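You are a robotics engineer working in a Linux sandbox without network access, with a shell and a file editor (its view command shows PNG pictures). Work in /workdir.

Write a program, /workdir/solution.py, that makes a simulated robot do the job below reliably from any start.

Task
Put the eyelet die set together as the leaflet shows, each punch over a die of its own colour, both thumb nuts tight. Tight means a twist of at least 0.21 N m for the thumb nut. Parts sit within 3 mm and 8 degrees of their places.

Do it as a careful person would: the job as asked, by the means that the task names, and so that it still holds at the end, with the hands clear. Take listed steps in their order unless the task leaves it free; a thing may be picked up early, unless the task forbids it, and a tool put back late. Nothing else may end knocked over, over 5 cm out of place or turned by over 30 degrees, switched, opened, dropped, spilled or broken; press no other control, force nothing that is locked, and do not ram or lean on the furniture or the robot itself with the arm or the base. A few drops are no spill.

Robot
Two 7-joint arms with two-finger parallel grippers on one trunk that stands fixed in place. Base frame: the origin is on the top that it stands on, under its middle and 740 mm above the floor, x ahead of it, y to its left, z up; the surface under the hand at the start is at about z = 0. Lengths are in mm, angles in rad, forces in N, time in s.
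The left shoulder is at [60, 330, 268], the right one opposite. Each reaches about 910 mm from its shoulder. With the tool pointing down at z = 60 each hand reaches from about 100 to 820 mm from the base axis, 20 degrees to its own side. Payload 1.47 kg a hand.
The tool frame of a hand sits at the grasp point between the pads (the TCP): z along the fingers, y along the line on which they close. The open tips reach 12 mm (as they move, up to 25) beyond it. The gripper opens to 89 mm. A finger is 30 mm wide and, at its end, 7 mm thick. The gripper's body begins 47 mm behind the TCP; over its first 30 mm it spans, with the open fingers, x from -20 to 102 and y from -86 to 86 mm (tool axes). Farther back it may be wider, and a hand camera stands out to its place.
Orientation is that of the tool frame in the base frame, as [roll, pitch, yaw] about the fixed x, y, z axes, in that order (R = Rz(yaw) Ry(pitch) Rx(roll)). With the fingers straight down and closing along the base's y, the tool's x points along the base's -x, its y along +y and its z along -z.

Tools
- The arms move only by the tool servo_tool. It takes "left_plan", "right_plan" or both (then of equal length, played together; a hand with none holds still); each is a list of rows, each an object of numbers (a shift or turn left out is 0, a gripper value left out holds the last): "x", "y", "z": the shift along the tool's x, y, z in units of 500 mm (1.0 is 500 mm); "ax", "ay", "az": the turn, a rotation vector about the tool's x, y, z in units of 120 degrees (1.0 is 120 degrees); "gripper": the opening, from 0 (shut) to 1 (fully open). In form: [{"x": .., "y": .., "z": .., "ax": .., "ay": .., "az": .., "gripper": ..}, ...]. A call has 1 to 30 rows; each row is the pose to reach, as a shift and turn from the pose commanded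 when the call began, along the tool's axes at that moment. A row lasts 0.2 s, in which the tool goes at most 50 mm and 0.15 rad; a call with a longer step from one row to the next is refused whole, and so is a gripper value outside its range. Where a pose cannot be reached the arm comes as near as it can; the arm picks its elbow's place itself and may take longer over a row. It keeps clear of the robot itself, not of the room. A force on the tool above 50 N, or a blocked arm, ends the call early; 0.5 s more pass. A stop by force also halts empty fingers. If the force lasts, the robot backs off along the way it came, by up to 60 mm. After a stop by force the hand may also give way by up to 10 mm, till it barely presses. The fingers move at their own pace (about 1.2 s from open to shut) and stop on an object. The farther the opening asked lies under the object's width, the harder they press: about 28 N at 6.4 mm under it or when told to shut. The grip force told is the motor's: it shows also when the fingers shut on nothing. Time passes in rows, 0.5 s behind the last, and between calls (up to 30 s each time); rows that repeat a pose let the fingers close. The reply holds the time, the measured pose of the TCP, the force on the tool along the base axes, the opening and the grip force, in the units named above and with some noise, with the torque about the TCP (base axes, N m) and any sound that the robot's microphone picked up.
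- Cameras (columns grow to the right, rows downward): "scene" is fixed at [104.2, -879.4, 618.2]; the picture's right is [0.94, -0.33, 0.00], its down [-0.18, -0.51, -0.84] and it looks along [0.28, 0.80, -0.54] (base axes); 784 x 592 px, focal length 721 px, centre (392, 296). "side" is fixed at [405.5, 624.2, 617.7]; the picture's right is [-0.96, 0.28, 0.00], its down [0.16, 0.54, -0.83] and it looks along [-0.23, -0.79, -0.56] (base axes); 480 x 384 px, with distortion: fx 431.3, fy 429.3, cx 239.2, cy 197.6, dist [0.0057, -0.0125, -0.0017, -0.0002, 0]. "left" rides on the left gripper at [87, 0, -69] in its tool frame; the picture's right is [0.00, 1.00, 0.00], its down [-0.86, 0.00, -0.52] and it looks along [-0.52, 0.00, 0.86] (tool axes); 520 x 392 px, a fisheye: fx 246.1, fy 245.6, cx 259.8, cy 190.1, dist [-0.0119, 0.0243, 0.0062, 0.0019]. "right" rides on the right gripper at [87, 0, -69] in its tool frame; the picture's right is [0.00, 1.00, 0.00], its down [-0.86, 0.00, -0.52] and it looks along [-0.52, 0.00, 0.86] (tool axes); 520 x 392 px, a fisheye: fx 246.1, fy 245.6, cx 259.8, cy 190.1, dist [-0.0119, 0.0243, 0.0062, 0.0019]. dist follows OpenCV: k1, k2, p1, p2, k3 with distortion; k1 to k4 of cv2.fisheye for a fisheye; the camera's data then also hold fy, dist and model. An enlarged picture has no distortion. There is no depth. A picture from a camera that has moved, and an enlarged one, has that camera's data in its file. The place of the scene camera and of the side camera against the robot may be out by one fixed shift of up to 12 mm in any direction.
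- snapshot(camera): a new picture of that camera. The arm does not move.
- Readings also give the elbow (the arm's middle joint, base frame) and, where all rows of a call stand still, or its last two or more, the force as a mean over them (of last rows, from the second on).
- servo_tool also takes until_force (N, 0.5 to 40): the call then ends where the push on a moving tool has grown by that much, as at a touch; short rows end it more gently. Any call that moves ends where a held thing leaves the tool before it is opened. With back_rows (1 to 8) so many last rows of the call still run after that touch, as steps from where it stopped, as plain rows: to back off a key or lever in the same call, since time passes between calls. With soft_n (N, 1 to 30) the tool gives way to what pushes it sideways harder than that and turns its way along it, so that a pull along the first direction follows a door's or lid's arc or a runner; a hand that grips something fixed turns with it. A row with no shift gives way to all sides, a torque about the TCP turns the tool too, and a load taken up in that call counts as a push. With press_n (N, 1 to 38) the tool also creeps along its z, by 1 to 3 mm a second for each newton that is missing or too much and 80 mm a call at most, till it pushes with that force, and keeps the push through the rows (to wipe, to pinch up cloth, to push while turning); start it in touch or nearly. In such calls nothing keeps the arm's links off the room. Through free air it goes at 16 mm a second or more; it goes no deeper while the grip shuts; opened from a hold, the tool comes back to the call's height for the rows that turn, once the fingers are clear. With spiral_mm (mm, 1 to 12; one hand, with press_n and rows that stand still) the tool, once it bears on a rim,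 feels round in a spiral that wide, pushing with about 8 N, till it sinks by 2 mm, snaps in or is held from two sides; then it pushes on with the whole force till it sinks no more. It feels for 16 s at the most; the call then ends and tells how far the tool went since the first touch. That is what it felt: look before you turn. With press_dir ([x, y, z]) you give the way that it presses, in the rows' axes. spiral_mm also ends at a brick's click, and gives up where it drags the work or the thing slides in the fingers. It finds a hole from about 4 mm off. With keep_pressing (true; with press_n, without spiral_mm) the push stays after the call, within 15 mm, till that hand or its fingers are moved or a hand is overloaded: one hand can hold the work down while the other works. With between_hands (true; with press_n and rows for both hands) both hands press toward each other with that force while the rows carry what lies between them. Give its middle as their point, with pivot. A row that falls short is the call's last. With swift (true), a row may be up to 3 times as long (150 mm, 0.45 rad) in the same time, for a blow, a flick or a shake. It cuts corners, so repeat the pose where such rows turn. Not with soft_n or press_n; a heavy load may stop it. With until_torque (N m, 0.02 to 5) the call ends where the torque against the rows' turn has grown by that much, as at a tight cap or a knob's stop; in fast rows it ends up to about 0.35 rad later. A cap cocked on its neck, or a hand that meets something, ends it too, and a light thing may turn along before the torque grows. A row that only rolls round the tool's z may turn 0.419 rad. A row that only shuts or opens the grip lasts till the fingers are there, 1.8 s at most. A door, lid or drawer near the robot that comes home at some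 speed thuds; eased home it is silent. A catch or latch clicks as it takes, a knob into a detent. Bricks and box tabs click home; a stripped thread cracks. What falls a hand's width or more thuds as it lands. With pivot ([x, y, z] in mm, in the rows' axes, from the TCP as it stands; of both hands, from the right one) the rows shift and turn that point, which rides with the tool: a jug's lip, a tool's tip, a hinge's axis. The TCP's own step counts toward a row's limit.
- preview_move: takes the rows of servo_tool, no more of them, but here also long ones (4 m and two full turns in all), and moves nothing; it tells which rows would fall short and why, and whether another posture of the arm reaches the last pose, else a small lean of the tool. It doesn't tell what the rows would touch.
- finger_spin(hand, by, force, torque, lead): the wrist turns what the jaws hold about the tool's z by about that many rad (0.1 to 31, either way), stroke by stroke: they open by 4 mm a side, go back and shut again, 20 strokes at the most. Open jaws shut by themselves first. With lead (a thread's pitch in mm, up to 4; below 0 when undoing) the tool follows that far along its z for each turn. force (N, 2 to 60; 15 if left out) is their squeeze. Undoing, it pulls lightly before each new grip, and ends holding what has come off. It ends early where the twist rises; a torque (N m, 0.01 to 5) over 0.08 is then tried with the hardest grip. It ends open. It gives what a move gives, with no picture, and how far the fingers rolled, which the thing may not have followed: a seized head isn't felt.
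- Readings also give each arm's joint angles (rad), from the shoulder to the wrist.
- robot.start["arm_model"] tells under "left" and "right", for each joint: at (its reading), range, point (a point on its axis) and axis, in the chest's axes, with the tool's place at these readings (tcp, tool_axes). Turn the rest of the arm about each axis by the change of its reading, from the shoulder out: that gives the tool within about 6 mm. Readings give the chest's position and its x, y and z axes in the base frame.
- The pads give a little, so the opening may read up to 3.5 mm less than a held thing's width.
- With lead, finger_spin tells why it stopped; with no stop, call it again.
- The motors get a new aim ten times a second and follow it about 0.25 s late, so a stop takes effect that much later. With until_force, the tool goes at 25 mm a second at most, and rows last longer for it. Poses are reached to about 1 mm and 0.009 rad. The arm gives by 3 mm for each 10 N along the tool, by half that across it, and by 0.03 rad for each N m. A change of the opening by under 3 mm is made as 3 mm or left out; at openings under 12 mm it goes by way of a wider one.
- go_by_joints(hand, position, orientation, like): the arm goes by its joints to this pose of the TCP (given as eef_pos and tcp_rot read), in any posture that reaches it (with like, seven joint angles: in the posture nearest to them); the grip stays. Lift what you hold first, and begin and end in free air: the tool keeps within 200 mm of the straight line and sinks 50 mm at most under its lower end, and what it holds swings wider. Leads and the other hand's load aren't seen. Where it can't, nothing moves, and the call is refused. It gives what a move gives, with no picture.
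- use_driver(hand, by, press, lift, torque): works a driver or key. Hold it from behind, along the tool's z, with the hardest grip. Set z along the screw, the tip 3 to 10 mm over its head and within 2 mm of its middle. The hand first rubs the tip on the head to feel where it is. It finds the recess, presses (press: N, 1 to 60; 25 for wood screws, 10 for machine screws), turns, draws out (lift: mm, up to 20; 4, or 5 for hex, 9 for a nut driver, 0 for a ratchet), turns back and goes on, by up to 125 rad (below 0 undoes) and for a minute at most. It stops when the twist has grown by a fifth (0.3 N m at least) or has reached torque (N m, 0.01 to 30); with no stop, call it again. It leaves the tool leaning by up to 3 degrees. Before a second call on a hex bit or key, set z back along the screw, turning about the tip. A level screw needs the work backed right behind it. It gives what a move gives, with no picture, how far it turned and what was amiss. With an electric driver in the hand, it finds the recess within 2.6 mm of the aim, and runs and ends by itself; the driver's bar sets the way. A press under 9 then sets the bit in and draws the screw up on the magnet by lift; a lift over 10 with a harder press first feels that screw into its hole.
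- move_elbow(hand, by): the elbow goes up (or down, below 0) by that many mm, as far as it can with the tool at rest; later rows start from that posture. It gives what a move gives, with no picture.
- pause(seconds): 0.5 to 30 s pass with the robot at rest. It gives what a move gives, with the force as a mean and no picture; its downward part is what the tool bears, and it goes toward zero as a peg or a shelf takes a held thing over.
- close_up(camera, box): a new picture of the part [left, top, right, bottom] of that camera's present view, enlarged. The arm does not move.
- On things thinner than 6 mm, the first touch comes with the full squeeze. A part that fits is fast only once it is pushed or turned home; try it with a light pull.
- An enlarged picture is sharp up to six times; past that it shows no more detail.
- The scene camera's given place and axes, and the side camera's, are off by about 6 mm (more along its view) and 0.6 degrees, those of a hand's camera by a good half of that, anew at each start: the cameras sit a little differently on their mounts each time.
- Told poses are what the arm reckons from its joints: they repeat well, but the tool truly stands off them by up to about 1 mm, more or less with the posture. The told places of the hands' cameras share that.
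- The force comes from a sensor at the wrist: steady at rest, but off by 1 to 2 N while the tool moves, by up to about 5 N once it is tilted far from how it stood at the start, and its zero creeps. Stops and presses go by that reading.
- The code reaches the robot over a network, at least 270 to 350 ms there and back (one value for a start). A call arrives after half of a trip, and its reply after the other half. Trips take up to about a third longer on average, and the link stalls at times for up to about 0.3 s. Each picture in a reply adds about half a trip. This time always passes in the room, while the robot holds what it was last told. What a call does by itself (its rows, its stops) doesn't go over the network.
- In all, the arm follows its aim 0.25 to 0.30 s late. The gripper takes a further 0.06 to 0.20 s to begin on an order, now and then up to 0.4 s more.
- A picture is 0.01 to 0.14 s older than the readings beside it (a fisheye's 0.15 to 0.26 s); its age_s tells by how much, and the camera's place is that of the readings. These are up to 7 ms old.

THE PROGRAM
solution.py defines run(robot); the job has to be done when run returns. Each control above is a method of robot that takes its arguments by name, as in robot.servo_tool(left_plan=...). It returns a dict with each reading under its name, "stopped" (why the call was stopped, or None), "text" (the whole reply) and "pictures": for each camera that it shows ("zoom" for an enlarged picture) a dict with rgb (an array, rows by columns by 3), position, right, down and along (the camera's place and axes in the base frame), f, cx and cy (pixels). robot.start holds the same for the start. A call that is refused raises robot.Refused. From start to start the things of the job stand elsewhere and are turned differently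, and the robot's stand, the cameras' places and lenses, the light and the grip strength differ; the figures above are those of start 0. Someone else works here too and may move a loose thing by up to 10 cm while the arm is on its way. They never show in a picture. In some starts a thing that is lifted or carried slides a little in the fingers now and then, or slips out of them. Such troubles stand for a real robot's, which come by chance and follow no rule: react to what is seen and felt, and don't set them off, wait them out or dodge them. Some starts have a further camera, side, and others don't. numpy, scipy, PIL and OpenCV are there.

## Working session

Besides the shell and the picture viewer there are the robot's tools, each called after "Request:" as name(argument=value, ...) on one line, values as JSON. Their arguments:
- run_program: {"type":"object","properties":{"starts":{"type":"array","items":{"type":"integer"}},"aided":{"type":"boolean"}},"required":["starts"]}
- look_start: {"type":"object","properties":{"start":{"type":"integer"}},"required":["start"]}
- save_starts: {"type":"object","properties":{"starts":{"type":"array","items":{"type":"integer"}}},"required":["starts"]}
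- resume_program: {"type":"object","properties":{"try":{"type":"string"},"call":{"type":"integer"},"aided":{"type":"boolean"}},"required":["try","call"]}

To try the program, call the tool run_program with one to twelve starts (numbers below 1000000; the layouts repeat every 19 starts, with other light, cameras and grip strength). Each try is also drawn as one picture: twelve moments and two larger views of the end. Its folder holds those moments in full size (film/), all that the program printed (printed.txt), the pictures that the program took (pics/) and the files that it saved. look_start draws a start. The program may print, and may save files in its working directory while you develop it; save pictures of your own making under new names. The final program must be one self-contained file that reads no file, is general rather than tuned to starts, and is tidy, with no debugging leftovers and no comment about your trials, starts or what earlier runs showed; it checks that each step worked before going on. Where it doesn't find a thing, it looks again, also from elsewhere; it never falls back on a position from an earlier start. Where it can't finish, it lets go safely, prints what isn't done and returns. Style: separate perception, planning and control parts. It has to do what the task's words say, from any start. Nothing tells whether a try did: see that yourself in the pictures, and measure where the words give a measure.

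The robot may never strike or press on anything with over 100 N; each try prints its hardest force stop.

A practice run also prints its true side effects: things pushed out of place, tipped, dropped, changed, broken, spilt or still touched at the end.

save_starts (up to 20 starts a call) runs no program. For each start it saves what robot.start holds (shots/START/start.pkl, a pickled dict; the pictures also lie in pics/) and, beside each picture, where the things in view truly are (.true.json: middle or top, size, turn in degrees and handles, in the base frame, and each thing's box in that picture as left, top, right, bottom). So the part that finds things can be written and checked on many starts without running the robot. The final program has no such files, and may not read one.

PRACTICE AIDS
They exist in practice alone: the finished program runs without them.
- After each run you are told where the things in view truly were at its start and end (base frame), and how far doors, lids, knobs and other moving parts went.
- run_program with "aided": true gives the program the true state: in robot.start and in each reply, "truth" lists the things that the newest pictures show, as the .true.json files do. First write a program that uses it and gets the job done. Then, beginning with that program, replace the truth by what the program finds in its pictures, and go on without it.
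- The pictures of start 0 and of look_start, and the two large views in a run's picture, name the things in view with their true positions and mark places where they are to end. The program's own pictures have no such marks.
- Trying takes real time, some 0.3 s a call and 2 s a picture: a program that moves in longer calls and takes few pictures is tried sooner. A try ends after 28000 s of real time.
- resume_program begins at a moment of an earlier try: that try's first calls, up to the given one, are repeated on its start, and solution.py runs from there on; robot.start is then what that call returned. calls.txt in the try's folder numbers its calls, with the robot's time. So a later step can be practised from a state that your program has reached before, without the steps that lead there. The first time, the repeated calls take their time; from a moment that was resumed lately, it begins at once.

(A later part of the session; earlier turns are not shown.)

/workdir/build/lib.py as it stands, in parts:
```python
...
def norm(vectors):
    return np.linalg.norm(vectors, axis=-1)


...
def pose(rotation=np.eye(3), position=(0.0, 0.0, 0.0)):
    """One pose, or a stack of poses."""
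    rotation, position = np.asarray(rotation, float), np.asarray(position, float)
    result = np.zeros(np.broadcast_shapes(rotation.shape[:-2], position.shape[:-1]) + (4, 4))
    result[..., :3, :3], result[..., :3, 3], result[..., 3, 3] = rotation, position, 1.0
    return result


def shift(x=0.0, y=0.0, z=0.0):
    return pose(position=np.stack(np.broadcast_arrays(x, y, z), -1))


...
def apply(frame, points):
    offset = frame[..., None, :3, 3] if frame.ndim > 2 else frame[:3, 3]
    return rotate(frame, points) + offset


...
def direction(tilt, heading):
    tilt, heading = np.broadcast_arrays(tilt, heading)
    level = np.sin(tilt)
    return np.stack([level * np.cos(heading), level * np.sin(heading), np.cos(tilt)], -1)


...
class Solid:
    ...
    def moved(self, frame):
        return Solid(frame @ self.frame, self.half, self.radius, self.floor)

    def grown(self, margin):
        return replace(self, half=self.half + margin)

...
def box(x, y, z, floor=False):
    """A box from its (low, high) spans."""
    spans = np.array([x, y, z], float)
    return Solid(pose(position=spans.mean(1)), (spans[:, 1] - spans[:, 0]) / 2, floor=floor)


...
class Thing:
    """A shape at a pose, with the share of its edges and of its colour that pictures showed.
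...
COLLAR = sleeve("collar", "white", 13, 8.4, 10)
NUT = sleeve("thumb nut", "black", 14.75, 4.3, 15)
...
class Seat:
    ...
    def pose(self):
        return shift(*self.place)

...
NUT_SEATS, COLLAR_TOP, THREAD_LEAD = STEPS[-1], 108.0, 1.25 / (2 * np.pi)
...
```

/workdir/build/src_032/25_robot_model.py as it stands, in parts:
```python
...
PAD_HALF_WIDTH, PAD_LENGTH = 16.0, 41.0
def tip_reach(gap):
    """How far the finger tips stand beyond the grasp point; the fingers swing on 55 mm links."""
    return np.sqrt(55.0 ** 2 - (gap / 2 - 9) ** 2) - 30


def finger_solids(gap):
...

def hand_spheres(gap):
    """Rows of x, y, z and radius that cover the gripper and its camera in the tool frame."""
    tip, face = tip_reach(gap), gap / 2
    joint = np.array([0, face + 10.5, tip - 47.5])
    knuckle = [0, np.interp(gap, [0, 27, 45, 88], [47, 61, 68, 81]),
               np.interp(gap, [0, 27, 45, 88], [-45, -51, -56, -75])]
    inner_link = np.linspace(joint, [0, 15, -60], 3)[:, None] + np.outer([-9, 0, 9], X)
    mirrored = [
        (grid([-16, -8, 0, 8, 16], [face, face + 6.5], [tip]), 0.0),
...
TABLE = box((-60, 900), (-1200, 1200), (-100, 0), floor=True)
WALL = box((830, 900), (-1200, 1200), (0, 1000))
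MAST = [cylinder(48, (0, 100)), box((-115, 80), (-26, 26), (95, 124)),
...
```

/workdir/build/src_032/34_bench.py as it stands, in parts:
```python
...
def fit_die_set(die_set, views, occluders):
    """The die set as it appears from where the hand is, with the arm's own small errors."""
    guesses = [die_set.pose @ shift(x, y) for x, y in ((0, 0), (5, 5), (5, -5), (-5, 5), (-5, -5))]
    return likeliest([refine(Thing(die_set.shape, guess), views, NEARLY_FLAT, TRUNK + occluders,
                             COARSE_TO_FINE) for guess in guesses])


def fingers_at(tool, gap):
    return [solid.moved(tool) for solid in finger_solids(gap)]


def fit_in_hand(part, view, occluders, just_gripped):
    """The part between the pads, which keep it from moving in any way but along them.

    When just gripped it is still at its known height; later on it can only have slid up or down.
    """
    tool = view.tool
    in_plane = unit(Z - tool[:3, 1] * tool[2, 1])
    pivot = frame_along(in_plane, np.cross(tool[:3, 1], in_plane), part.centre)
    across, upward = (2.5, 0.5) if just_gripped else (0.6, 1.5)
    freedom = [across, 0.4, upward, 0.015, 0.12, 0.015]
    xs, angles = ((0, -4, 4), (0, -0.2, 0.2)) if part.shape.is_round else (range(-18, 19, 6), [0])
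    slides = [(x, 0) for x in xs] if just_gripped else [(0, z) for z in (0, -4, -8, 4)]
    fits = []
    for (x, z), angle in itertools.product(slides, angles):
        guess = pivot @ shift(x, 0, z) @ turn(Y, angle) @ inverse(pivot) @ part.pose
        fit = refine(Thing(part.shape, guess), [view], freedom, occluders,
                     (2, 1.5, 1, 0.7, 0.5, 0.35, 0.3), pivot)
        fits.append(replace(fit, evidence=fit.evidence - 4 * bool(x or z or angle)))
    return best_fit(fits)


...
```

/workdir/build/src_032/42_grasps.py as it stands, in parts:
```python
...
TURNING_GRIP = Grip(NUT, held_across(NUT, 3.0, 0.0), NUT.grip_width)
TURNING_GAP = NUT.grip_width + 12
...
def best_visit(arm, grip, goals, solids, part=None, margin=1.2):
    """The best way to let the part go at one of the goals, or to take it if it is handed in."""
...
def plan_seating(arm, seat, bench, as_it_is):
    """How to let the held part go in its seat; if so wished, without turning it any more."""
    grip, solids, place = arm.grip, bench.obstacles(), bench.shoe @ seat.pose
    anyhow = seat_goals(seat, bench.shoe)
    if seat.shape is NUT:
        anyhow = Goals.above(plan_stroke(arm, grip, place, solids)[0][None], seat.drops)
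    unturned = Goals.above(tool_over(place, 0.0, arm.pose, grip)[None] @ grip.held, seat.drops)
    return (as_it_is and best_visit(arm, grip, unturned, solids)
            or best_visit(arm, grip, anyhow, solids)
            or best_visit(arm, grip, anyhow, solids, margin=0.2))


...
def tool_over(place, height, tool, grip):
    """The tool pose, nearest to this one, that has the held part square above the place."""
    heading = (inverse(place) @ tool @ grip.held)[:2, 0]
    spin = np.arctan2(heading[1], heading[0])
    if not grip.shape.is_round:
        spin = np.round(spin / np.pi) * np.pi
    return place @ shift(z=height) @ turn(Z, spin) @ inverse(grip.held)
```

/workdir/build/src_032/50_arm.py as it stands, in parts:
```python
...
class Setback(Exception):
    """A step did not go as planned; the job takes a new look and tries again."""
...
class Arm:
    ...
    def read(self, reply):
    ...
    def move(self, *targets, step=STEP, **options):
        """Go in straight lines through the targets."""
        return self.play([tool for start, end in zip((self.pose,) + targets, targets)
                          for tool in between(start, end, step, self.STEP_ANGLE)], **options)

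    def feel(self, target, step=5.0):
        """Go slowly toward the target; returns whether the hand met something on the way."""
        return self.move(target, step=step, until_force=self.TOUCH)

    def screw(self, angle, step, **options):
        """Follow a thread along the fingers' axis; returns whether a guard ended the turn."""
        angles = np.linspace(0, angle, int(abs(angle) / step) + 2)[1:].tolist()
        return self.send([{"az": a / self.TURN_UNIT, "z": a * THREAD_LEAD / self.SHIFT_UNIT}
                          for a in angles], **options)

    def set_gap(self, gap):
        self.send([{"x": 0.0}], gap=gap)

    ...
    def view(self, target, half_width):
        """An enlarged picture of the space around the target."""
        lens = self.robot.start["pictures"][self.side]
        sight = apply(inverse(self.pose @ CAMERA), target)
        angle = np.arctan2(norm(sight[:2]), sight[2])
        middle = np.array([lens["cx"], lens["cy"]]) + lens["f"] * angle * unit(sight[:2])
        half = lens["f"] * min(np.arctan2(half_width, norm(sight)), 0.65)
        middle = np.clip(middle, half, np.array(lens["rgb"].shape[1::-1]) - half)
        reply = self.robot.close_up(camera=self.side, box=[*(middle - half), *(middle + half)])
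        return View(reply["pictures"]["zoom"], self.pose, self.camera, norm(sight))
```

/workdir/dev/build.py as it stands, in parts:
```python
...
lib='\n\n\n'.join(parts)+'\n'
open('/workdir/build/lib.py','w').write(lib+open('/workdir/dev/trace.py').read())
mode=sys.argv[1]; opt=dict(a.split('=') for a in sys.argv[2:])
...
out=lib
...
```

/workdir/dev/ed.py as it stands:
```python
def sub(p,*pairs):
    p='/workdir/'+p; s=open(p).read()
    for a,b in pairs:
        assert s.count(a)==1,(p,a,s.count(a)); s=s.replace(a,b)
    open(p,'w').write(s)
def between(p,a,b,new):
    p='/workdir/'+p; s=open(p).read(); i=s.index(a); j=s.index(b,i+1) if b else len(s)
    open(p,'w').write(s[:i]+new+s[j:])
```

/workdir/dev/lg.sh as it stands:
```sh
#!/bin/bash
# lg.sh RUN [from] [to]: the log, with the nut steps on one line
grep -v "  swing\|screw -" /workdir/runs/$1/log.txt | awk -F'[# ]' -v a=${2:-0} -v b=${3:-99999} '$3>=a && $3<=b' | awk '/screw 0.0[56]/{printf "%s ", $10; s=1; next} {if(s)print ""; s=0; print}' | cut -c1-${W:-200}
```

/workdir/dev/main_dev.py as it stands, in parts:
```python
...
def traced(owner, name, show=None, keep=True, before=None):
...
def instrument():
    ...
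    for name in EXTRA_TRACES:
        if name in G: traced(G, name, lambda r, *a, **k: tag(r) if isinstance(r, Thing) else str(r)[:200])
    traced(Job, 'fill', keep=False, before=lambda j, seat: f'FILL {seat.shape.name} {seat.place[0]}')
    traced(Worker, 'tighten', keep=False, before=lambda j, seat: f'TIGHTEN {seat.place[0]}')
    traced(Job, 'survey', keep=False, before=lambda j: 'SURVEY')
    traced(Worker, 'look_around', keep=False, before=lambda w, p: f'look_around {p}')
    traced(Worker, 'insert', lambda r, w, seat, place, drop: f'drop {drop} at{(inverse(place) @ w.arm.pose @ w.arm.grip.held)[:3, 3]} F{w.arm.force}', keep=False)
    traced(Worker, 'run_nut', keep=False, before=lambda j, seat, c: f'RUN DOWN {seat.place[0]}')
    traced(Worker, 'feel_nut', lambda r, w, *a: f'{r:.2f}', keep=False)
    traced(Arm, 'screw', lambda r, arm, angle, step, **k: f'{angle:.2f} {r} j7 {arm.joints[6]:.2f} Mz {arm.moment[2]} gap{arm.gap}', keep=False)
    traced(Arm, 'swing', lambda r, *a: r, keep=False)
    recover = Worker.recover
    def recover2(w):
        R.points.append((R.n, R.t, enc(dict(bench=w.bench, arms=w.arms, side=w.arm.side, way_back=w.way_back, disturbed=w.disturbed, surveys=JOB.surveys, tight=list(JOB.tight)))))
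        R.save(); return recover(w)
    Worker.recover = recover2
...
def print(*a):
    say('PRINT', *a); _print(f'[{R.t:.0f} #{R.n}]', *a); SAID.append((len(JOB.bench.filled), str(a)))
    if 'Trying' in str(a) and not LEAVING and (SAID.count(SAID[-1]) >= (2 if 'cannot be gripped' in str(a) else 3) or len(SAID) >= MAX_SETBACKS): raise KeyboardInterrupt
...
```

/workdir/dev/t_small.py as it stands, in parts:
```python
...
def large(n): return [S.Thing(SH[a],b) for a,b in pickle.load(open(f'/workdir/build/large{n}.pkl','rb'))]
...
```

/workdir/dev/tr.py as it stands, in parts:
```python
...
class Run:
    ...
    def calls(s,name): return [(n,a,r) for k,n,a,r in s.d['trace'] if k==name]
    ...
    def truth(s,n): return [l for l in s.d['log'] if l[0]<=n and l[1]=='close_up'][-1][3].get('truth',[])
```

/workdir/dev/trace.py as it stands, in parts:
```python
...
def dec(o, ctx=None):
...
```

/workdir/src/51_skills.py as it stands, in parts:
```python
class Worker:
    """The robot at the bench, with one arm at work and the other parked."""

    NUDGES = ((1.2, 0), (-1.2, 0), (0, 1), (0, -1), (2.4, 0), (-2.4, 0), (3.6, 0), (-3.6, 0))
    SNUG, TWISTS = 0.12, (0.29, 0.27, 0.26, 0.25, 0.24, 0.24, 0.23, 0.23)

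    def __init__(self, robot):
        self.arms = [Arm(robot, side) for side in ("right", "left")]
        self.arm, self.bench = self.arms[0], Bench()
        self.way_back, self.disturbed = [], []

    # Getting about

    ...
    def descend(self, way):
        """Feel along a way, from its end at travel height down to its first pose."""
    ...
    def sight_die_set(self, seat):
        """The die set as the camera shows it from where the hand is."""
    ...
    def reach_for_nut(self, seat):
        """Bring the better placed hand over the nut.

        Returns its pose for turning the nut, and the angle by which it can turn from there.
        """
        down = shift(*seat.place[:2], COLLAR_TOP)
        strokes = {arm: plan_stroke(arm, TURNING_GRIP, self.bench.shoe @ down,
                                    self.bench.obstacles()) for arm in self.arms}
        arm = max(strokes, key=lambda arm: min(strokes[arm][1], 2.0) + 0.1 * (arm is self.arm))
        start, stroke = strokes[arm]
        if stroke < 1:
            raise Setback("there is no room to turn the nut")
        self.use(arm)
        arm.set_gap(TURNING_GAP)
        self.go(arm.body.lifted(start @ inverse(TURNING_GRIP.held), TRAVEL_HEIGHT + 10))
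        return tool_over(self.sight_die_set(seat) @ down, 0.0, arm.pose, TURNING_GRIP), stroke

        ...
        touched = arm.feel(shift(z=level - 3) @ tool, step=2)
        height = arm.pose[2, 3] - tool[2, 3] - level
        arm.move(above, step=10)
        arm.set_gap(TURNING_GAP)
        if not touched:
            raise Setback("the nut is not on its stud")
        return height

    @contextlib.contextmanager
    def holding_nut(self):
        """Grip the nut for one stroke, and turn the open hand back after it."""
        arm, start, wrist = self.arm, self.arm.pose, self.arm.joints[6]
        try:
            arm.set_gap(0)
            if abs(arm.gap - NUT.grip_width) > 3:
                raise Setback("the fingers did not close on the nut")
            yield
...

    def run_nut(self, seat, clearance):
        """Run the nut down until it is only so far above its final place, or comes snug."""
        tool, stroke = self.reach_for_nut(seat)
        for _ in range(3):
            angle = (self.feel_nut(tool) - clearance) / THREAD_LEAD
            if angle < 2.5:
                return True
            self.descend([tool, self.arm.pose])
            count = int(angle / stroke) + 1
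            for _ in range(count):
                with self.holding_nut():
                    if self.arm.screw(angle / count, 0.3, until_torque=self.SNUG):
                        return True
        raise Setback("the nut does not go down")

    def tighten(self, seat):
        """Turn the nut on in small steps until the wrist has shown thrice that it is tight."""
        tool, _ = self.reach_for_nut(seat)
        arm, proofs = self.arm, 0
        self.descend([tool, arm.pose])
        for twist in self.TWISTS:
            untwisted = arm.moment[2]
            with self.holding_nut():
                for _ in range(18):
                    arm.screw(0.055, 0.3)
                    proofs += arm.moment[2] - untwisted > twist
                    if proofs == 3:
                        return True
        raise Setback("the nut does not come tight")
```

```bash
cd /workdir && W=230 bash dev/lg.sh 032_start4 215 330; cd dev; cat > v1.py <<'E'
from t_small import *
for n in range(19):
    print(n,[ (round(t.pose[0,3]),round(t.pose[1,3]),round(np.degrees(np.arctan2(t.pose[1,0],t.pose[0,0])))) for t in large(n) if t.shape is S.LEAFLET],end='; ')
E
python3 v1.py
```

```text
[523 #216 p79]   inspect hook die[450.3 -12.8  12. ] tilt0.0 m0.69 t0.98 e239 | d[0.29 0.18 1.  ] tilt0 (3s)
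[523 #216 p79]   plan_move left c7 lean-0 held[ 0.    0.   35.99] w20.0 g1 p0 way2 gap+14 
[539 #222 p81]   fit_in_hand hook die[449.8 -13.1  11.9] tilt0.2 m0.77 t1.00 e91 | d[-0.22 -0.14  0.85] tilt0 moved[ 0.43 -0.04  0.35] rot0.5 
[546 #225 p82]   fit_in_hand hook die[ 318.  -113.3  143.8] tilt0.7 m0.74 t1.00 e87 | d[ 0.02 -0.26 -0.15] tilt0 moved[-0.25 -0.02  0.31] rot0.4 
[546 #226 p83]   fit_die_set die shoe[ 321.  -100.4   59.3] tilt0.1 m0.69 t0.92 e386 | d[-0.02 -0.38 -0.67] tilt0 dyaw0.24 moved[-0.61 -0.07 -0.92] 
[554 #229 p84]   fit_in_hand hook die[ 319.3 -113.6   39. ] tilt0.2 m0.00 t0.00 e0 | d[ 0.28 -0.64  0.05] tilt1 moved[-0.  0. -0.] rot0.0 
[554 #230 p85]   fit_die_set die shoe[ 320.9 -100.3   59.9] tilt0.0 m0.80 t0.62 e238 | d[-0.12 -0.33 -0.14] tilt0 dyaw0.30 moved[-0.15  0.15 -0.39] 
[559 #232 p85]   insert drop 0.3 at[-0.22  0.45  0.14] F[-0.3 -0.5 -0.5] 
[568 #238 p87]   fit_die_set die shoe[ 321.4 -100.3   60.4] tilt0.1 m0.65 t0.89 e734 | d[ 0.42 -0.25  0.42] tilt0 dyaw0.22 moved[0.61 0.06 0.17] 
[568 #238 p87]   fit_at_seat hook die[ 319.4 -113.1   22.4] tilt0.7 m0.69 t1.00 e140 | d[ 1.38 -0.13  1.43] tilt0 at[-0.07  0.44  0.26] 
[568 #238 p87] FILL hook die 39
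[568 #238 p87]   plan_move right c12 lean-0 held[-3.5   0.   35.99] w20.0 g2 p1 way2 gap+14 
[568 #238 p87]   plan_move left c10 lean-0 held[ 3.5   0.   35.99] w20.0 g2 p0 way2 gap+14 
[581 #244 p90]   inspect hook die[232.1 -90.4  12. ] tilt0.0 m0.70 t0.99 e247 | d[ 1.14 -0.4   1.  ] tilt0 (4s)
[581 #244 p90]   plan_move left c11 lean-0 held[ 3.5   0.   35.99] w20.0 g2 p0 way2 gap+14 
[599 #250 p92]   fit_in_hand hook die[232.5 -90.4  11.4] tilt0.7 m0.75 t1.00 e83 | d[ 0.49 -0.36  0.43] tilt0 moved[0.09 0.02 0.29] rot0.5 
[606 #253 p93]   fit_in_hand hook die[ 319.1 -139.   144.3] tilt2.1 m0.75 t1.00 e89 | d[ 1.06 -0.05  0.26] tilt0 moved[-0.09 -0.07  0.35] rot1.8 
[606 #254 p94]   fit_die_set die shoe[ 321.3 -100.2   59.7] tilt0.1 m0.67 t0.87 e327 | d[ 0.32 -0.16 -0.3 ] tilt0 dyaw0.26 moved[-0.17  0.09 -0.55] 
[614 #256 p95]   fit_in_hand hook die[ 319.3 -139.2  144.1] tilt2.0 m0.74 t1.00 e86 | d[ 0.29 -0.17  0.08] tilt2 moved[-0.23  0.05 -0.02] rot2.0 
[614 #257 p96]   fit_die_set die shoe[321.6 -99.7  59.7] tilt0.1 m0.77 t0.95 e600 | d[ 0.63  0.27 -0.28] tilt0 dyaw-0.23 moved[ 0.19  0.5  -0.53] 
[622 #259 p97]   fit_in_hand hook die[ 319.1 -139.4  143.3] tilt2.1 m0.78 t1.00 e92 | d[ 1.13 -0.42  0.31] tilt0 moved[ 0.05 -0.07  0.18] rot1.9 
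[622 #260 p98]   fit_die_set die shoe[ 321.5 -100.3   59.5] tilt0.1 m0.67 t0.87 e322 | d[ 0.54 -0.28 -0.46] tilt0 dyaw0.12 moved[ 0.05 -0.63 -0.71] 
[629 #262 p99]   fit_in_hand hook die[ 318.7 -139.4  144. ] tilt1.7 m0.75 t1.00 e89 | d[ 0.68 -0.43  0.05] tilt2 moved[-0.18  0.04 -0.02] rot2.0 
[629 #263 p100]   fit_die_set die shoe[321.2 -99.7  59.2] tilt0.1 m0.75 t0.94 e581 | d[ 0.15  0.28 -0.77] tilt0 dyaw0.25 moved[-0.56  0.65 -1.02] 
[629 #263 p100] PRINT Trying again: held like this, the hook die cannot go to its seat
[632 #265 p101]   fit_in_hand hook die[ 318.8 -139.6  144.2] tilt1.9 m0.74 t1.00 e86 | d[ 0.76 -0.65  0.17] tilt2 moved[-0.12  0.    0.08] rot0.2 
[649 #270 p101] FILL hook die 39
[649 #270 p101]   plan_move right c12 lean-0 held[-3.5   0.   35.99] w20.0 g2 p1 way2 gap+14 
[649 #270 p101]   plan_move left c11 lean-0 held[ 3.5   0.   35.99] w20.0 g2 p0 way2 gap+14 
[662 #276 p104]   inspect hook die[214.4 -80.   12. ] tilt0.0 m0.66 t1.00 e226 | d[ 1.36 -0.01  1.  ] tilt0 (2s)
[662 #276 p104]   plan_move left c11 lean-0 held[ 3.5   0.   35.99] w20.0 g2 p0 way2 gap+14 
[678 #282 p106]   fit_in_hand hook die[213.9 -80.5  11.8] tilt0.2 m0.76 t1.00 e90 | d[ 0.87 -0.45  0.81] tilt0 moved[ 0.13 -0.    0.4 ] rot0.2 
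[682 #284 p106]    stop: stopped in row 1 (left hand): the held thing left the tool; the commanded pose is now the  [214.4 -77.1 168.3] F [-0.1, -0.5, -0.2] M [0.08, -0.01, -0.02] gap 0.0 []
[682 #284 p106] PRINT Trying again: stopped in row 1 (left hand): the held thing left the tool; the commanded pose is now the measured one
[684 #285 p106] look_around [214.4 -77.1 168.3]
[693 #293 p110] FILL hook die 39
[693 #293 p110]   plan_move right NONE 
[693 #293 p110]   plan_move left NONE 
[693 #293 p110]   plan_move right NONE (9s)
[693 #293 p110]   plan_move left NONE (9s)
[693 #293 p110]   plan_move right NONE (20s)
[693 #293 p110]   plan_move left NONE (21s)
[747 #304 p113]   inspect hook die[231.  -45.2  12. ] tilt180.0 m0.78 t1.00 e232 | d[-1.   -0.24  1.  ] tilt180 (3s)
[747 #304 p113]   plan_move right NONE 
[747 #304 p113]   plan_move right NONE (8s)
[747 #304 p113]   plan_move right NONE (19s)
[747 #304 p113] PRINT Trying again: the hook die cannot be gripped where it lies
[747 #304 p113] FILL hook die 39
[747 #304 p113]   plan_move right NONE 
[747 #304 p113]   plan_move left NONE 
[747 #304 p113]   plan_move right NONE (9s)
[747 #304 p113]   plan_move left NONE (8s)
[747 #304 p113]   plan_move right NONE (19s)
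[747 #304 p113]   plan_move left NONE (20s)
[785 #310 p116]   inspect hook die[231.6 -45.3  12. ] tilt180.0 m0.83 t0.89 e237 | d[-0.37 -0.32  1.  ] tilt180 (3s)
[785 #310 p116]   plan_move right NONE 
[785 #310 p116]   plan_move right NONE (9s)
[785 #310 p116]   plan_move right NONE (20s)
[785 #310 p116] PRINT Trying again: the hook die cannot be gripped where it lies
[785 #310 p116] PRINT dev stop
0 [(534, -169, 1), (536, 544, 0)]; 1 [(519, -207, -1), (537, 500, 0)]; 2 [(480, -174, 3), (486, 542, 0)]; 3 [(486, -198, 0), (487, 501, 0)]; 4 [(536, -63, 0), (538, 594, 0)]; 5 [(539, -110, 0), (537, 593, 0)]; 6 [(532, -196, 0), (537, 501, 0)]; 7 [(532, -85, -1), (536, 600, 0)]; 8 [(531, 36, 0), (538, 694, 0)]; 9 [(530, -119, 3), (537, 592, 0)]; 10 [(529, -228, 2), (537, 493, 0)]; 11 [(533, -22, 0), (538, 642, 0)]; 12 [(529, -118, 2), (536, 593, 0)]; 13 [(530, 12, -1), (533, 702, 1)]; 14 [(537, -199, 0), (538, 493, -1)]; 15 [(537, -199, 0), (537, 493, 0)]; 16 [(516, -179, 0), (536, 552, 0)]; 17 [(536, -87, -1), (537, 601, 0)]; 18 [(487, -47, 0), (486, 643, 0)]; 
```

```bash
cd /workdir && grep -n "finger_solids\|fingers_at" src/*.py; cat src/10_geometry.py | sed -n 95,163p; sed -n 1,75p src/33_find.py | sed -n 42,75p
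```

```text
src/25_robot_model.py:11:def finger_solids(gap):
src/34_bench.py:163:def fingers_at(tool, gap):
src/34_bench.py:164:    return [solid.moved(tool) for solid in finger_solids(gap)]
src/51_skills.py:113:        in_the_way = fingers_at(arm.pose, arm.gap)
src/51_skills.py:134:        found = fit_in_hand(part, view, around + fingers_at(arm.pose, grip.width), just_gripped)
src/51_skills.py:162:        occluders = self.bench.obstacles(without=part) + fingers_at(arm.pose, arm.gap)
    frame: np.ndarray
    half: np.ndarray
    radius: float = 0.0
    floor: bool = False

    def moved(self, frame):
        return Solid(frame @ self.frame, self.half, self.radius, self.floor)

    def grown(self, margin):
        return replace(self, half=self.half + margin)

    def distance(self, points):
        local = (points - self.frame[:3, 3]) @ self.frame[:3, :3]
        x, y, z = (np.abs(local[..., i]) - self.half[i] for i in range(3))
        side = np.hypot(np.maximum(x, 0), np.maximum(y, 0)) + np.minimum(np.maximum(x, y), 0)
        side -= self.radius
        return np.hypot(np.maximum(side, 0), np.maximum(z, 0)) + np.minimum(np.maximum(side, z), 0)

    def corners(self):
        rim = direction(np.pi / 2, circle_angles(16)) * self.radius if self.radius else np.zeros(3)
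        ends = grid([-1, 1], [-1, 1], [-1, 1]) * self.half
        return apply(self.frame, np.unique((ends[:, None] + rim).reshape(-1, 3), axis=0))

    def hides(self, eye, points, margin):
        """Whether the solid, grown by the margin, lies between the eye and each point."""
        sides = direction(np.pi / 2, circle_angles(16 if self.radius else 4))
        normals = np.vstack([sides, Z, -Z])
        reach = np.abs(normals) @ self.half + self.radius * norm(normals[:, :2]) + margin
        local = inverse(self.frame)
        start = apply(local, points) @ normals.T - reach
        slope = normals @ apply(local, eye) - reach - start
        crossing = -start / np.where(np.abs(slope) < 1e-9, 1e-9, slope)
        enter = np.where(slope < -1e-9, crossing, 0).max(-1)
        leave = np.where(slope < -1e-9, 1, crossing).min(-1)
        return np.maximum(enter, 0) < np.minimum(leave, 1)


def box(x, y, z, floor=False):
    """A box from its (low, high) spans."""
    spans = np.array([x, y, z], float)
    return Solid(pose(position=spans.mean(1)), (spans[:, 1] - spans[:, 0]) / 2, floor=floor)


def cylinder(radius, z, x=0.0, y=0.0):
    return Solid(shift(x, y, (z[0] + z[1]) / 2), np.array([0, 0, (z[1] - z[0]) / 2]), radius)


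def bar(start, end, radius):
    """A cylinder from one point to another."""
    start, end = np.asarray(start, float), np.asarray(end, float)
    frame = frame_along(end - start, [0.3, 0.5, 0.8], (start + end) / 2)
    return Solid(frame, np.array([0, 0, norm(end - start) / 2]), radius)


def near_solids(solids, point, distance):
    return [solid for solid in solids if solid.distance(point) < distance]


def square_around(point, half_width):
    return [(middle - half_width, middle + half_width) for middle in point[:2]]


def lies_within(point, area):
    return all(low <= value <= high for value, (low, high) in zip(point, area))


def levelled(frame):
    """The pose set down flat on the table."""
    return frame_along(Z, frame[:3, 0], frame[:3, 3] * [1, 1, 0])
    def alike(turns, other):
        return np.abs(turns[:, :3, 0] @ other[:3, 0]) > 0.9

    turns = turn(Z, headings)
    origins = np.broadcast_to(origins, (len(turns),) + origins.shape)
    scores = np.vstack([weigh_poses(shape, turns[part], origins[part], all_clues)
                        for part in np.array_split(np.arange(len(turns)), 6)])
    views = [clues.view for clues in all_clues]
    return best_fit(refine(Thing(shape, guess), showing(views, guess[:3, 3], 0.8 * shape.reach),
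                           freedom, occluders, (5, 4, 3, 2, 1.5, 1, 0.7))
                    for _, guess in best_poses(scores, turns, origins, 3, alike, 30))


def find_leaflets(all_clues):
    """The leaflets that stand at the back of the bench, facing the robot."""
    origins = grid(np.arange(460, 660, 5.0), np.arange(-700, 800, 5.0), [0])
    headings, leaflets = np.radians(np.arange(-6, 7, 1.5)), []
    while len(origins):
        found = best_level_fit(LEAFLET, all_clues, origins, headings, FLAT, ())
        if found.match < 0.45 or found.evidence < 50:
            break
        leaflets.append(found)
        origins = origins[np.abs(origins[:, 1] - found.pose[1, 3]) > 430]
    return leaflets


def find_large(shape, all_clues, area, others):
    """The likeliest pose of a board, a plate or the die set in the area, or None."""
    xs, ys = (np.arange(*span, 6.0) for span in area)
    spots = grid(xs, ys, [20])
    cover, _ = mean_seen([clues.look_up(clues.colour(shape.colour), spots.reshape(len(xs), -1, 3))
                          for clues in all_clues])
    width = min(np.ptp(shape.hull[:, :2], axis=0).min(), 130)
    cover = ndimage.uniform_filter(cover, max(2, round(width / 6))).ravel()
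```

```bash
cd /workdir && cat src/32_search.py; cat dev/ed.py; cat dev/par.sh
```

```text
class Clues:
    """A view boiled down for searching: one map for each edge direction and one for each colour.

    The maps, in per cent, are above zero where they speak for a thing and below zero where they
    speak against it.  Edges of known things, and all that the screens hide, say nothing.
    """

    SCALE, DIRECTIONS = 1.25, 8

    def __init__(self, view, slack, known=(), screens=()):
        self.view, self.zoom = view, min(1.0, self.SCALE / view.scale)
        size = tuple(np.round(view.size * self.zoom).astype(int))
        dx, dy = gradients(cv2.resize(view.image, size, interpolation=cv2.INTER_AREA), 0.8)
        doubled = dot(dx, dx) - dot(dy, dy) + 2j * dot(dx, dy)
        strength = np.sqrt(np.abs(doubled))
        noise = np.percentile(strength[::3, ::3], 40)
        crest = strength / np.maximum(cv2.dilate(strength, np.ones((3, 3))), 1e-6)
        sharp = strength - cv2.erode(strength, np.ones((7, 7)))
        explained = self.outlines(known, size)
        coarse = grid(*(np.linspace(0, length - 1, 96) for length in view.size))
        screened = hidden(screens, view.eye, view.on_level(coarse, 5), 3.0).reshape(96, 96).T
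        self.open = cv2.resize(screened.astype(np.float32), size) < 0.5
        edges = ramp(sharp, 1.5 * noise + 0.5, 2.5 * noise + 5) * crest ** 3 * self.open * ~explained
        edges = [np.float32(edges * (0.5 + 0.5 * np.cos(np.angle(doubled) - angle)) ** 5)
                 for angle in circle_angles(self.DIRECTIONS)]
        radius = 8 * view.scale * self.zoom
        density = np.sort([cv2.GaussianBlur(edge, (0, 0), radius) for edge in edges], 0)
        self.roundness = np.sqrt(np.maximum(density[:5].mean(0) * radius, 0))
        maps = [np.maximum(self.widened(edge, slack), 0.25 * explained) - 0.35 for edge in edges]
        tones = cv2.resize(view.tones, size, interpolation=cv2.INTER_NEAREST_EXACT)
        maps += [rule(*np.moveaxis(tones, -1, 0)) - 0.5 for rule in COLOURS.values()]
        self.maps = np.stack([np.pad(np.int8(100 * image * self.open), 1) for image in maps])

    def outlines(self, things, size):
        mask = np.zeros(size[::-1], np.uint8)
        for thing in things:
            edges = thing.shape.outline(apply(inverse(thing.pose), self.view.eye))
            ends = edges[:, None, :3] + edges[:, None, 3:] * [[-0.5], [0.5]]
            pixels = np.clip(self.view.pixels(apply(thing.pose, ends)) * self.zoom, -5000, 5000)
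            cv2.polylines(mask, np.round(pixels).astype(np.int32), False, 1, 3)
        return mask > 0

    @staticmethod
    def widened(edge, slack):
        result = grown = edge
        for step in range(1, slack + 2):
            grown = cv2.dilate(grown, cv2.getStructuringElement(step % 2, (3, 3)))
            result = np.maximum(result, grown * (1 - 0.6 * (step / (slack + 1)) ** 2))
        return result

    def read(self, channels, x, y, z):
        """The maps' values at points that are given in the camera's frame."""
        _, height, width = self.maps.shape
        factor = np.float32(self.view.focal * self.zoom) / np.maximum(z, 1)
        middle = ((self.view.centre + 0.5) * self.zoom + 1).astype(np.float32)
        columns = np.clip(x * factor + middle[0], 0, width - 1).astype(np.int32)
        rows = np.clip(y * factor + middle[1], 0, height - 1).astype(np.int32)
        return self.maps.ravel()[(channels * height + rows) * width + columns]

    def look_up(self, image, points):
        """An image of the maps' size read at points in the room; nan where they are not seen."""
        pixels = self.view.pixels(points)
        values = sample(np.where(self.open, image, np.nan).astype(np.float32), pixels * self.zoom)
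        return np.where(self.view.shows(pixels, 8), values, np.nan)

    def colour(self, name):
        return self.maps[self.DIRECTIONS + list(COLOURS).index(name), 1:-1, 1:-1] / 100 + 0.5


@functools.lru_cache(maxsize=None)
def templates(shape):
    """Evenly spread edges, and the length that each stands for, seen from 0, 5, 10 ... degrees."""
    count, results, weights = 44 if shape.is_round else 90, [], []
    for sight in direction(np.radians(np.arange(0, 181 if shape.is_round else 1, 5.0)), 0.0):
        edges = shape.outline(shape.middle + sight * (350 if shape.is_round else 5000))
        edges = edges[edges[:, 2] < 150]
        places, pieces = np.cross(edges[:, :3], sight), np.cross(edges[:, 3:], sight)
        lengths = np.cumsum(norm(pieces) / crowding(places, pieces))
        weights.append(lengths[-1] / count)
        results.append(edges[np.searchsorted(lengths, (np.arange(count) + 0.5) * weights[-1])])
    return np.array(results), np.array(weights)


def weigh_poses(shape, turns, origins, all_clues):
    """The evidence for the shape in each of the turns at each of that turn's origins."""
    table, lengths = templates(shape)
    core = shape.core[np.linspace(0, len(shape.core) - 1, 16).astype(int)]
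    core_weight = colour_weight(shape) * len(shape.core) / len(core)
    total = np.zeros(origins.shape[:2], np.float32)
    for clues in all_clues:
        view, to_camera = clues.view, inverse(clues.view.camera)
        places = apply(to_camera, origins).astype(np.float32)
        seen = np.flatnonzero(view.shows(view.project(places[0]), -0.6 * shape.reach))
        if not len(seen):
            continue
        places, frames, index = places[:, seen], turns, np.zeros(len(turns), int)
        if shape.is_round:
            sight = unit(view.eye - origins.mean((0, 1)))
            frames = frame_along(turns[:, :3, 2], sight)
            index = np.round(np.degrees(np.arccos(turns[:, :3, 2] @ sight)) / 5).astype(int)
        points, pieces = (rotate(to_camera @ frames, part) for part in np.split(table[index], 2, -1))
        near = places.mean(1, keepdims=True) + points
        along = view.project(near + pieces) - view.project(near)
        angles = np.arctan2(along[..., 0], -along[..., 1]) / np.pi
        channels = np.round(angles * clues.DIRECTIONS).astype(np.int32) % clues.DIRECTIONS
        colour = clues.DIRECTIONS + list(COLOURS).index(shape.colour)
        channels = np.pad(channels, ((0, 0), (0, len(core))), constant_values=colour)
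        points = np.hstack([points, rotate(to_camera @ frames, core)]).astype(np.float32)
        coordinates = (places[:, :, None, axis] + points[:, None, :, axis] for axis in range(3))
        values = clues.read(channels[:, None], *coordinates)
        total[:, seen] += (values[..., :-len(core)].sum(-1) * lengths[index, None]
                           + values[..., -len(core):].sum(-1) * core_weight)
    return total / 100


class Relief:
    """The heights of what a part may rest on, with the edges drawn back a little."""

    CORNER, SIZE = np.float32([-150, -900]), (1050, 1800)

    def __init__(self, things):
        heights = np.zeros(self.SIZE, np.float32)
        for thing in sorted(things, key=lambda thing: thing.centre[2]):
            hulls = [solid.corners() for solid in thing.solids]
            for corners in sorted(hulls, key=lambda hull: hull[:, 2].max()):
                outline = cv2.convexHull(self.cells(corners)[:, ::-1].copy())
                cv2.fillConvexPoly(heights, outline, float(corners[:, 2].max()))
            for x, y, radius, floor in thing.shape.holes:
                centre = self.cells(apply(thing.pose, [x, y, 0]))[::-1].tolist()
                cv2.circle(heights, centre, round(radius), floor, -1)
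        self.heights = cv2.erode(heights, np.ones((5, 5)))

    def cells(self, points):
        cells = (points[..., :2] - self.CORNER + 0.5).astype(np.int32)
        return np.clip(cells, 0, np.array(self.SIZE, np.int32) - 1)

    def under(self, points):
        cells = self.cells(points)
        return self.heights[cells[..., 0], cells[..., 1]]

    def drop(self, shape, turns, spots):
        """The part's origins when, in each turn, it is let down with its middle over each spot."""
        offsets = rotate(turns, shape.skin - shape.middle)[:, None]
        ground = self.under(np.float32(spots[:, None, :2]) + np.float32(offsets[..., :2]))
        heights = (ground - offsets[..., 2]).max(-1)
        middles = np.dstack([np.broadcast_to(spots[:, :2], heights.shape + (2,)), heights])
        return middles - rotate(turns, shape.middle[None])

    def settle(self, part):
        """The pose that the round part tips into from where it is."""
        axis = part.pose[:3, 2]
        tilts = np.radians(np.arange(181))
        turns = frame_along(direction(tilts, np.arctan2(axis[1], axis[0])), Z)
        origins = self.drop(part.shape, turns, part.centre[None])[:, 0]
        heights = (origins + rotate(turns, part.shape.middle[None])[:, 0])[:, 2]
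        lowest = heights == ndimage.minimum_filter1d(heights, 9)
        rests = np.flatnonzero(lowest | (np.sin(tilts) < 1e-6))
        best = rests[np.argmin(np.abs(tilts[rests] - np.arccos(np.clip(axis[2], -1, 1))))]
        return shift(*origins[best]) @ turns[best]


@functools.lru_cache(maxsize=None)
def all_turns(shape):
    """Every way a round part may point, more finely for the long ones."""
    step = np.radians(15 if shape.height > 40 else 20)
    last = 90 if shape.has_equal_ends else 180
    tilts = [tilt for tilt in (0, 20, 40, 60, 78, 90, 102, 120, 150, 180) if tilt <= last]
    axes = [direction(tilt, circle_angles(max(1, round(2 * np.pi * np.sin(tilt) / step))))
            for tilt in np.radians(tilts)]
    return frame_along(np.vstack(axes), Z)


def best_poses(scores, turns, origins, count, alike, apart):
    """The best scores and poses, each unlike the better ones in its turn or apart from them."""
    scores, poses = scores.copy(), []
    for _ in range(count):
        which, where = np.unravel_index(scores.argmax(), scores.shape)
        poses.append((scores.max(), shift(*origins[which, where]) @ turns[which]))
        near = norm(origins - origins[which, where]) < apart
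        scores[near & alike(turns, turns[which])[:, None]] = -np.inf
    return poses
def sub(p,*pairs):
    p='/workdir/'+p; s=open(p).read()
    for a,b in pairs:
        assert s.count(a)==1,(p,a,s.count(a)); s=s.replace(a,b)
    open(p,'w').write(s)
def between(p,a,b,new):
    p='/workdir/'+p; s=open(p).read(); i=s.index(a); j=s.index(b,i+1) if b else len(s)
    open(p,'w').write(s[:i]+new+s[j:])
#!/bin/bash
# par.sh script [layouts...] : one process for each layout, two at a time
s=$1; shift; L="$@"; [ -z "$L" ] && L=$(seq 0 18)
rm -f /tmp/par_*.txt
echo $L | tr ' ' '\n' | OMP_NUM_THREADS=1 OPENBLAS_NUM_THREADS=1 xargs -P2 -I{} sh -c "python3 $s {} > /tmp/par_{}.txt 2>&1"
for n in $L; do cat /tmp/par_$n.txt; done
```

```bash
cd /workdir/dev && cat > e1.py <<'E'
from ed import *
sub('src/25_robot_model.py',
 ("WALL = box((830, 900)","WALL = box((690, 900)"))
between('src/25_robot_model.py',"def finger_solids(gap):","def hand_spheres",'''def gripper_at(tool, gap):
    """The solids of the gripper that stand in its own camera's sight."""
    tip, face = tip_reach(gap), gap / 2
    solids = [box((-24, 31), (-56, 56), (-120, -46))]
    for side in (-1, 1):
        pad, back, links = np.sort(side * (face + np.array([[0, 6.5], [6.5, 17], [0, 45]])))
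        solids += [box((-PAD_HALF_WIDTH, PAD_HALF_WIDTH), pad, (tip - PAD_LENGTH, tip)),
                   box((-9, 9), back, (tip - 55, tip - 8)),
                   box((-16, 16), links, (-60, tip - PAD_LENGTH))]
    return [solid.moved(tool) for solid in solids]


''')
between('src/34_bench.py',"def fingers_at(","def fit_in_hand","")
s=open('/workdir/src/51_skills.py').read().replace('fingers_at','gripper_at'); open('/workdir/src/51_skills.py','w').write(s)
sub('src/50_arm.py',('''min(np.arctan2(half_width, norm(sight)), 0.65)''','''min(np.arctan2(half_width, norm(sight)), np.clip(0.9 - angle, 0.3, 0.65))'''))
sub('src/42_grasps.py',
 ('''    return (as_it_is and best_visit(arm, grip, unturned, solids)
''','''    return (as_it_is and (best_visit(arm, grip, unturned, solids)
                          or best_visit(arm, grip, unturned, solids, margin=0.2))
'''))
between('src/51_skills.py',"        return tool_over(self.sight_die_set(seat) @ down","    @contextlib.contextmanager",'''        tool = tool_over(self.sight_die_set(seat) @ down, 0.0, arm.pose, TURNING_GRIP)
        arm.move(shift(z=arm.pose[2, 3] - tool[2, 3]) @ tool)
        return tool, stroke

    def feel_height(self, gap, expected):
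        """Lower the finger tips onto a surface; returns how far above the expected level it is."""
        arm, above = self.arm, self.arm.pose
        level = expected + tip_reach(gap)
        arm.set_gap(gap)
        touched = arm.feel(shift(z=level - 5 - above[2, 3]) @ above, step=2)
        height = arm.pose[2, 3] - level
        arm.move(above, step=10)
        arm.set_gap(TURNING_GAP)
        if not touched:
            raise Setback("the fingers felt nothing below them")
        return height

''')
between('src/51_skills.py',"    def run_nut(","    def tighten(",'''    def run_nut(self, seat, clearance):
        """Run the nut down until it is only so far above its collar, or comes snug."""
        tool, stroke = self.reach_for_nut(seat)
        plate = self.feel_height(NUT.grip_width + 6.5, COLLAR_TOP - COLLAR.height)
        if abs(plate) > 5:
            raise Setback("the fingers did not get past the nut")
        for _ in range(3):
            nut = self.feel_height(13.0, COLLAR_TOP + NUT.height)
            angle = (nut - plate - clearance) / THREAD_LEAD
            if angle < 2.5:
                return True
            self.descend([tool, self.arm.pose])
            count = int(angle / stroke) + 1
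            for _ in range(count):
                with self.holding_nut():
                    if self.arm.screw(angle / count, 0.3, until_torque=self.SNUG):
                        return True
            self.arm.move(self.way_back.pop(), step=10)
        raise Setback("the nut does not go down")

''')
sub('src/51_skills.py',("(0.29, 0.27, 0.26, 0.25, 0.24, 0.24, 0.23, 0.23)","(0.29, 0.29, 0.28, 0.27, 0.26, 0.25, 0.24, 0.23)"))
sub('dev/trace.py',("traced(Worker, 'feel_nut',","traced(Worker, 'feel_height',"))
E
python3 e1.py && python3 build.py lib && cat > t_sight.py <<'E'
from tr import *
rng=np.random.default_rng(0)
for run in sys.argv[1:]:
    R=Run(run); out=[]; bad=[]
    for n,a,r in R.calls('fit_die_set'):
        if len(a[0][1])!=1: continue
        a=S.dec(a,R)[0]; v=a[1][0]
        gap=[l for l in R.d['log'] if l[0]<n and l[1]=='servo_tool'][-1][3][v.side+'_finger_gap']
        occ=[s.grown(2) for s in S.gripper_at(v.tool,gap)]+a[2][4:]
        f=S.fit_die_set(a[0],a[1],occ); t=[x for x in R.truth(n) if x['name']=='die shoe']
        e=S.norm((S.apply(f.pose,[0,0,60.25])-t[0]['centre'])[:2]) if t else -1
        out.append(f'{f.match:.2f}/{f.evidence:.0f}/{e:.1f}')
        d=rng.uniform(15,60)*S.direction(np.pi/2,rng.uniform(0,6.3))
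        g=S.fit_die_set(S.Thing(a[0].shape,S.shift(*d)@a[0].pose),a[1],occ); e=S.norm(g.pose[:3,3]-f.pose[:3,3])
        bad.append(f'{g.match:.2f}/{g.evidence:.0f}'+'(ok)'*(e<1.5))
    print(run,*out); print('  moved:',*bad)
E
bash par.sh t_sight.py 032_start0 032_start2 032_start18 029_start13
```

```text
python3.13: can't open file '/workdir/dev/t_sight.py': [Errno 2] No such file or directory
python3.13: can't open file '/workdir/dev/t_sight.py': [Errno 2] No such file or directory
python3.13: can't open file '/workdir/dev/t_sight.py': [Errno 2] No such file or directory
python3.13: can't open file '/workdir/dev/t_sight.py': [Errno 2] No such file or directoryTraceback (most recent call last):
  File "/workdir/dev/e1.py", line 65, in <module>
    sub('dev/trace.py',("traced(Worker, 'feel_nut',","traced(Worker, 'feel_height',"))
    ~~~^^^^^^^^^^^^^^^^^^^^^^^^^^^^^^^^^^^^^^^^^^^^^^^^^^^^^^^^^^^^^^^^^^^^^^^^^^^^^^^
  File "/workdir/dev/ed.py", line 4, in sub
    assert s.count(a)==1,(p,a,s.count(a)); s=s.replace(a,b)
           ^^^^^^^^^^^^^
AssertionError: ('/workdir/dev/trace.py', "traced(Worker, 'feel_nut',", 0)
```

```bash
cd /workdir && grep -n "feel_" dev/trace.py src/*.py; grep -n "gripper_at" src/*.py; ls -la dev/e1.py dev/trace.py
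```

```text
src/51_skills.py:277:    def feel_height(self, gap, expected):
src/51_skills.py:307:        plate = self.feel_height(NUT.grip_width + 6.5, COLLAR_TOP - COLLAR.height)
src/51_skills.py:311:            nut = self.feel_height(13.0, COLLAR_TOP + NUT.height)
src/25_robot_model.py:11:def gripper_at(tool, gap):
src/51_skills.py:113:        in_the_way = gripper_at(arm.pose, arm.gap)
src/51_skills.py:134:        found = fit_in_hand(part, view, around + gripper_at(arm.pose, grip.width), just_gripped)
src/51_skills.py:162:        occluders = self.bench.obstacles(without=part) + gripper_at(arm.pose, arm.gap)
-rw-r--r-- 1 agent agent 3461 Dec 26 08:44 dev/e1.py
-rw-r--r-- 1 agent agent 3434 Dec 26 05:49 dev/trace.py
```

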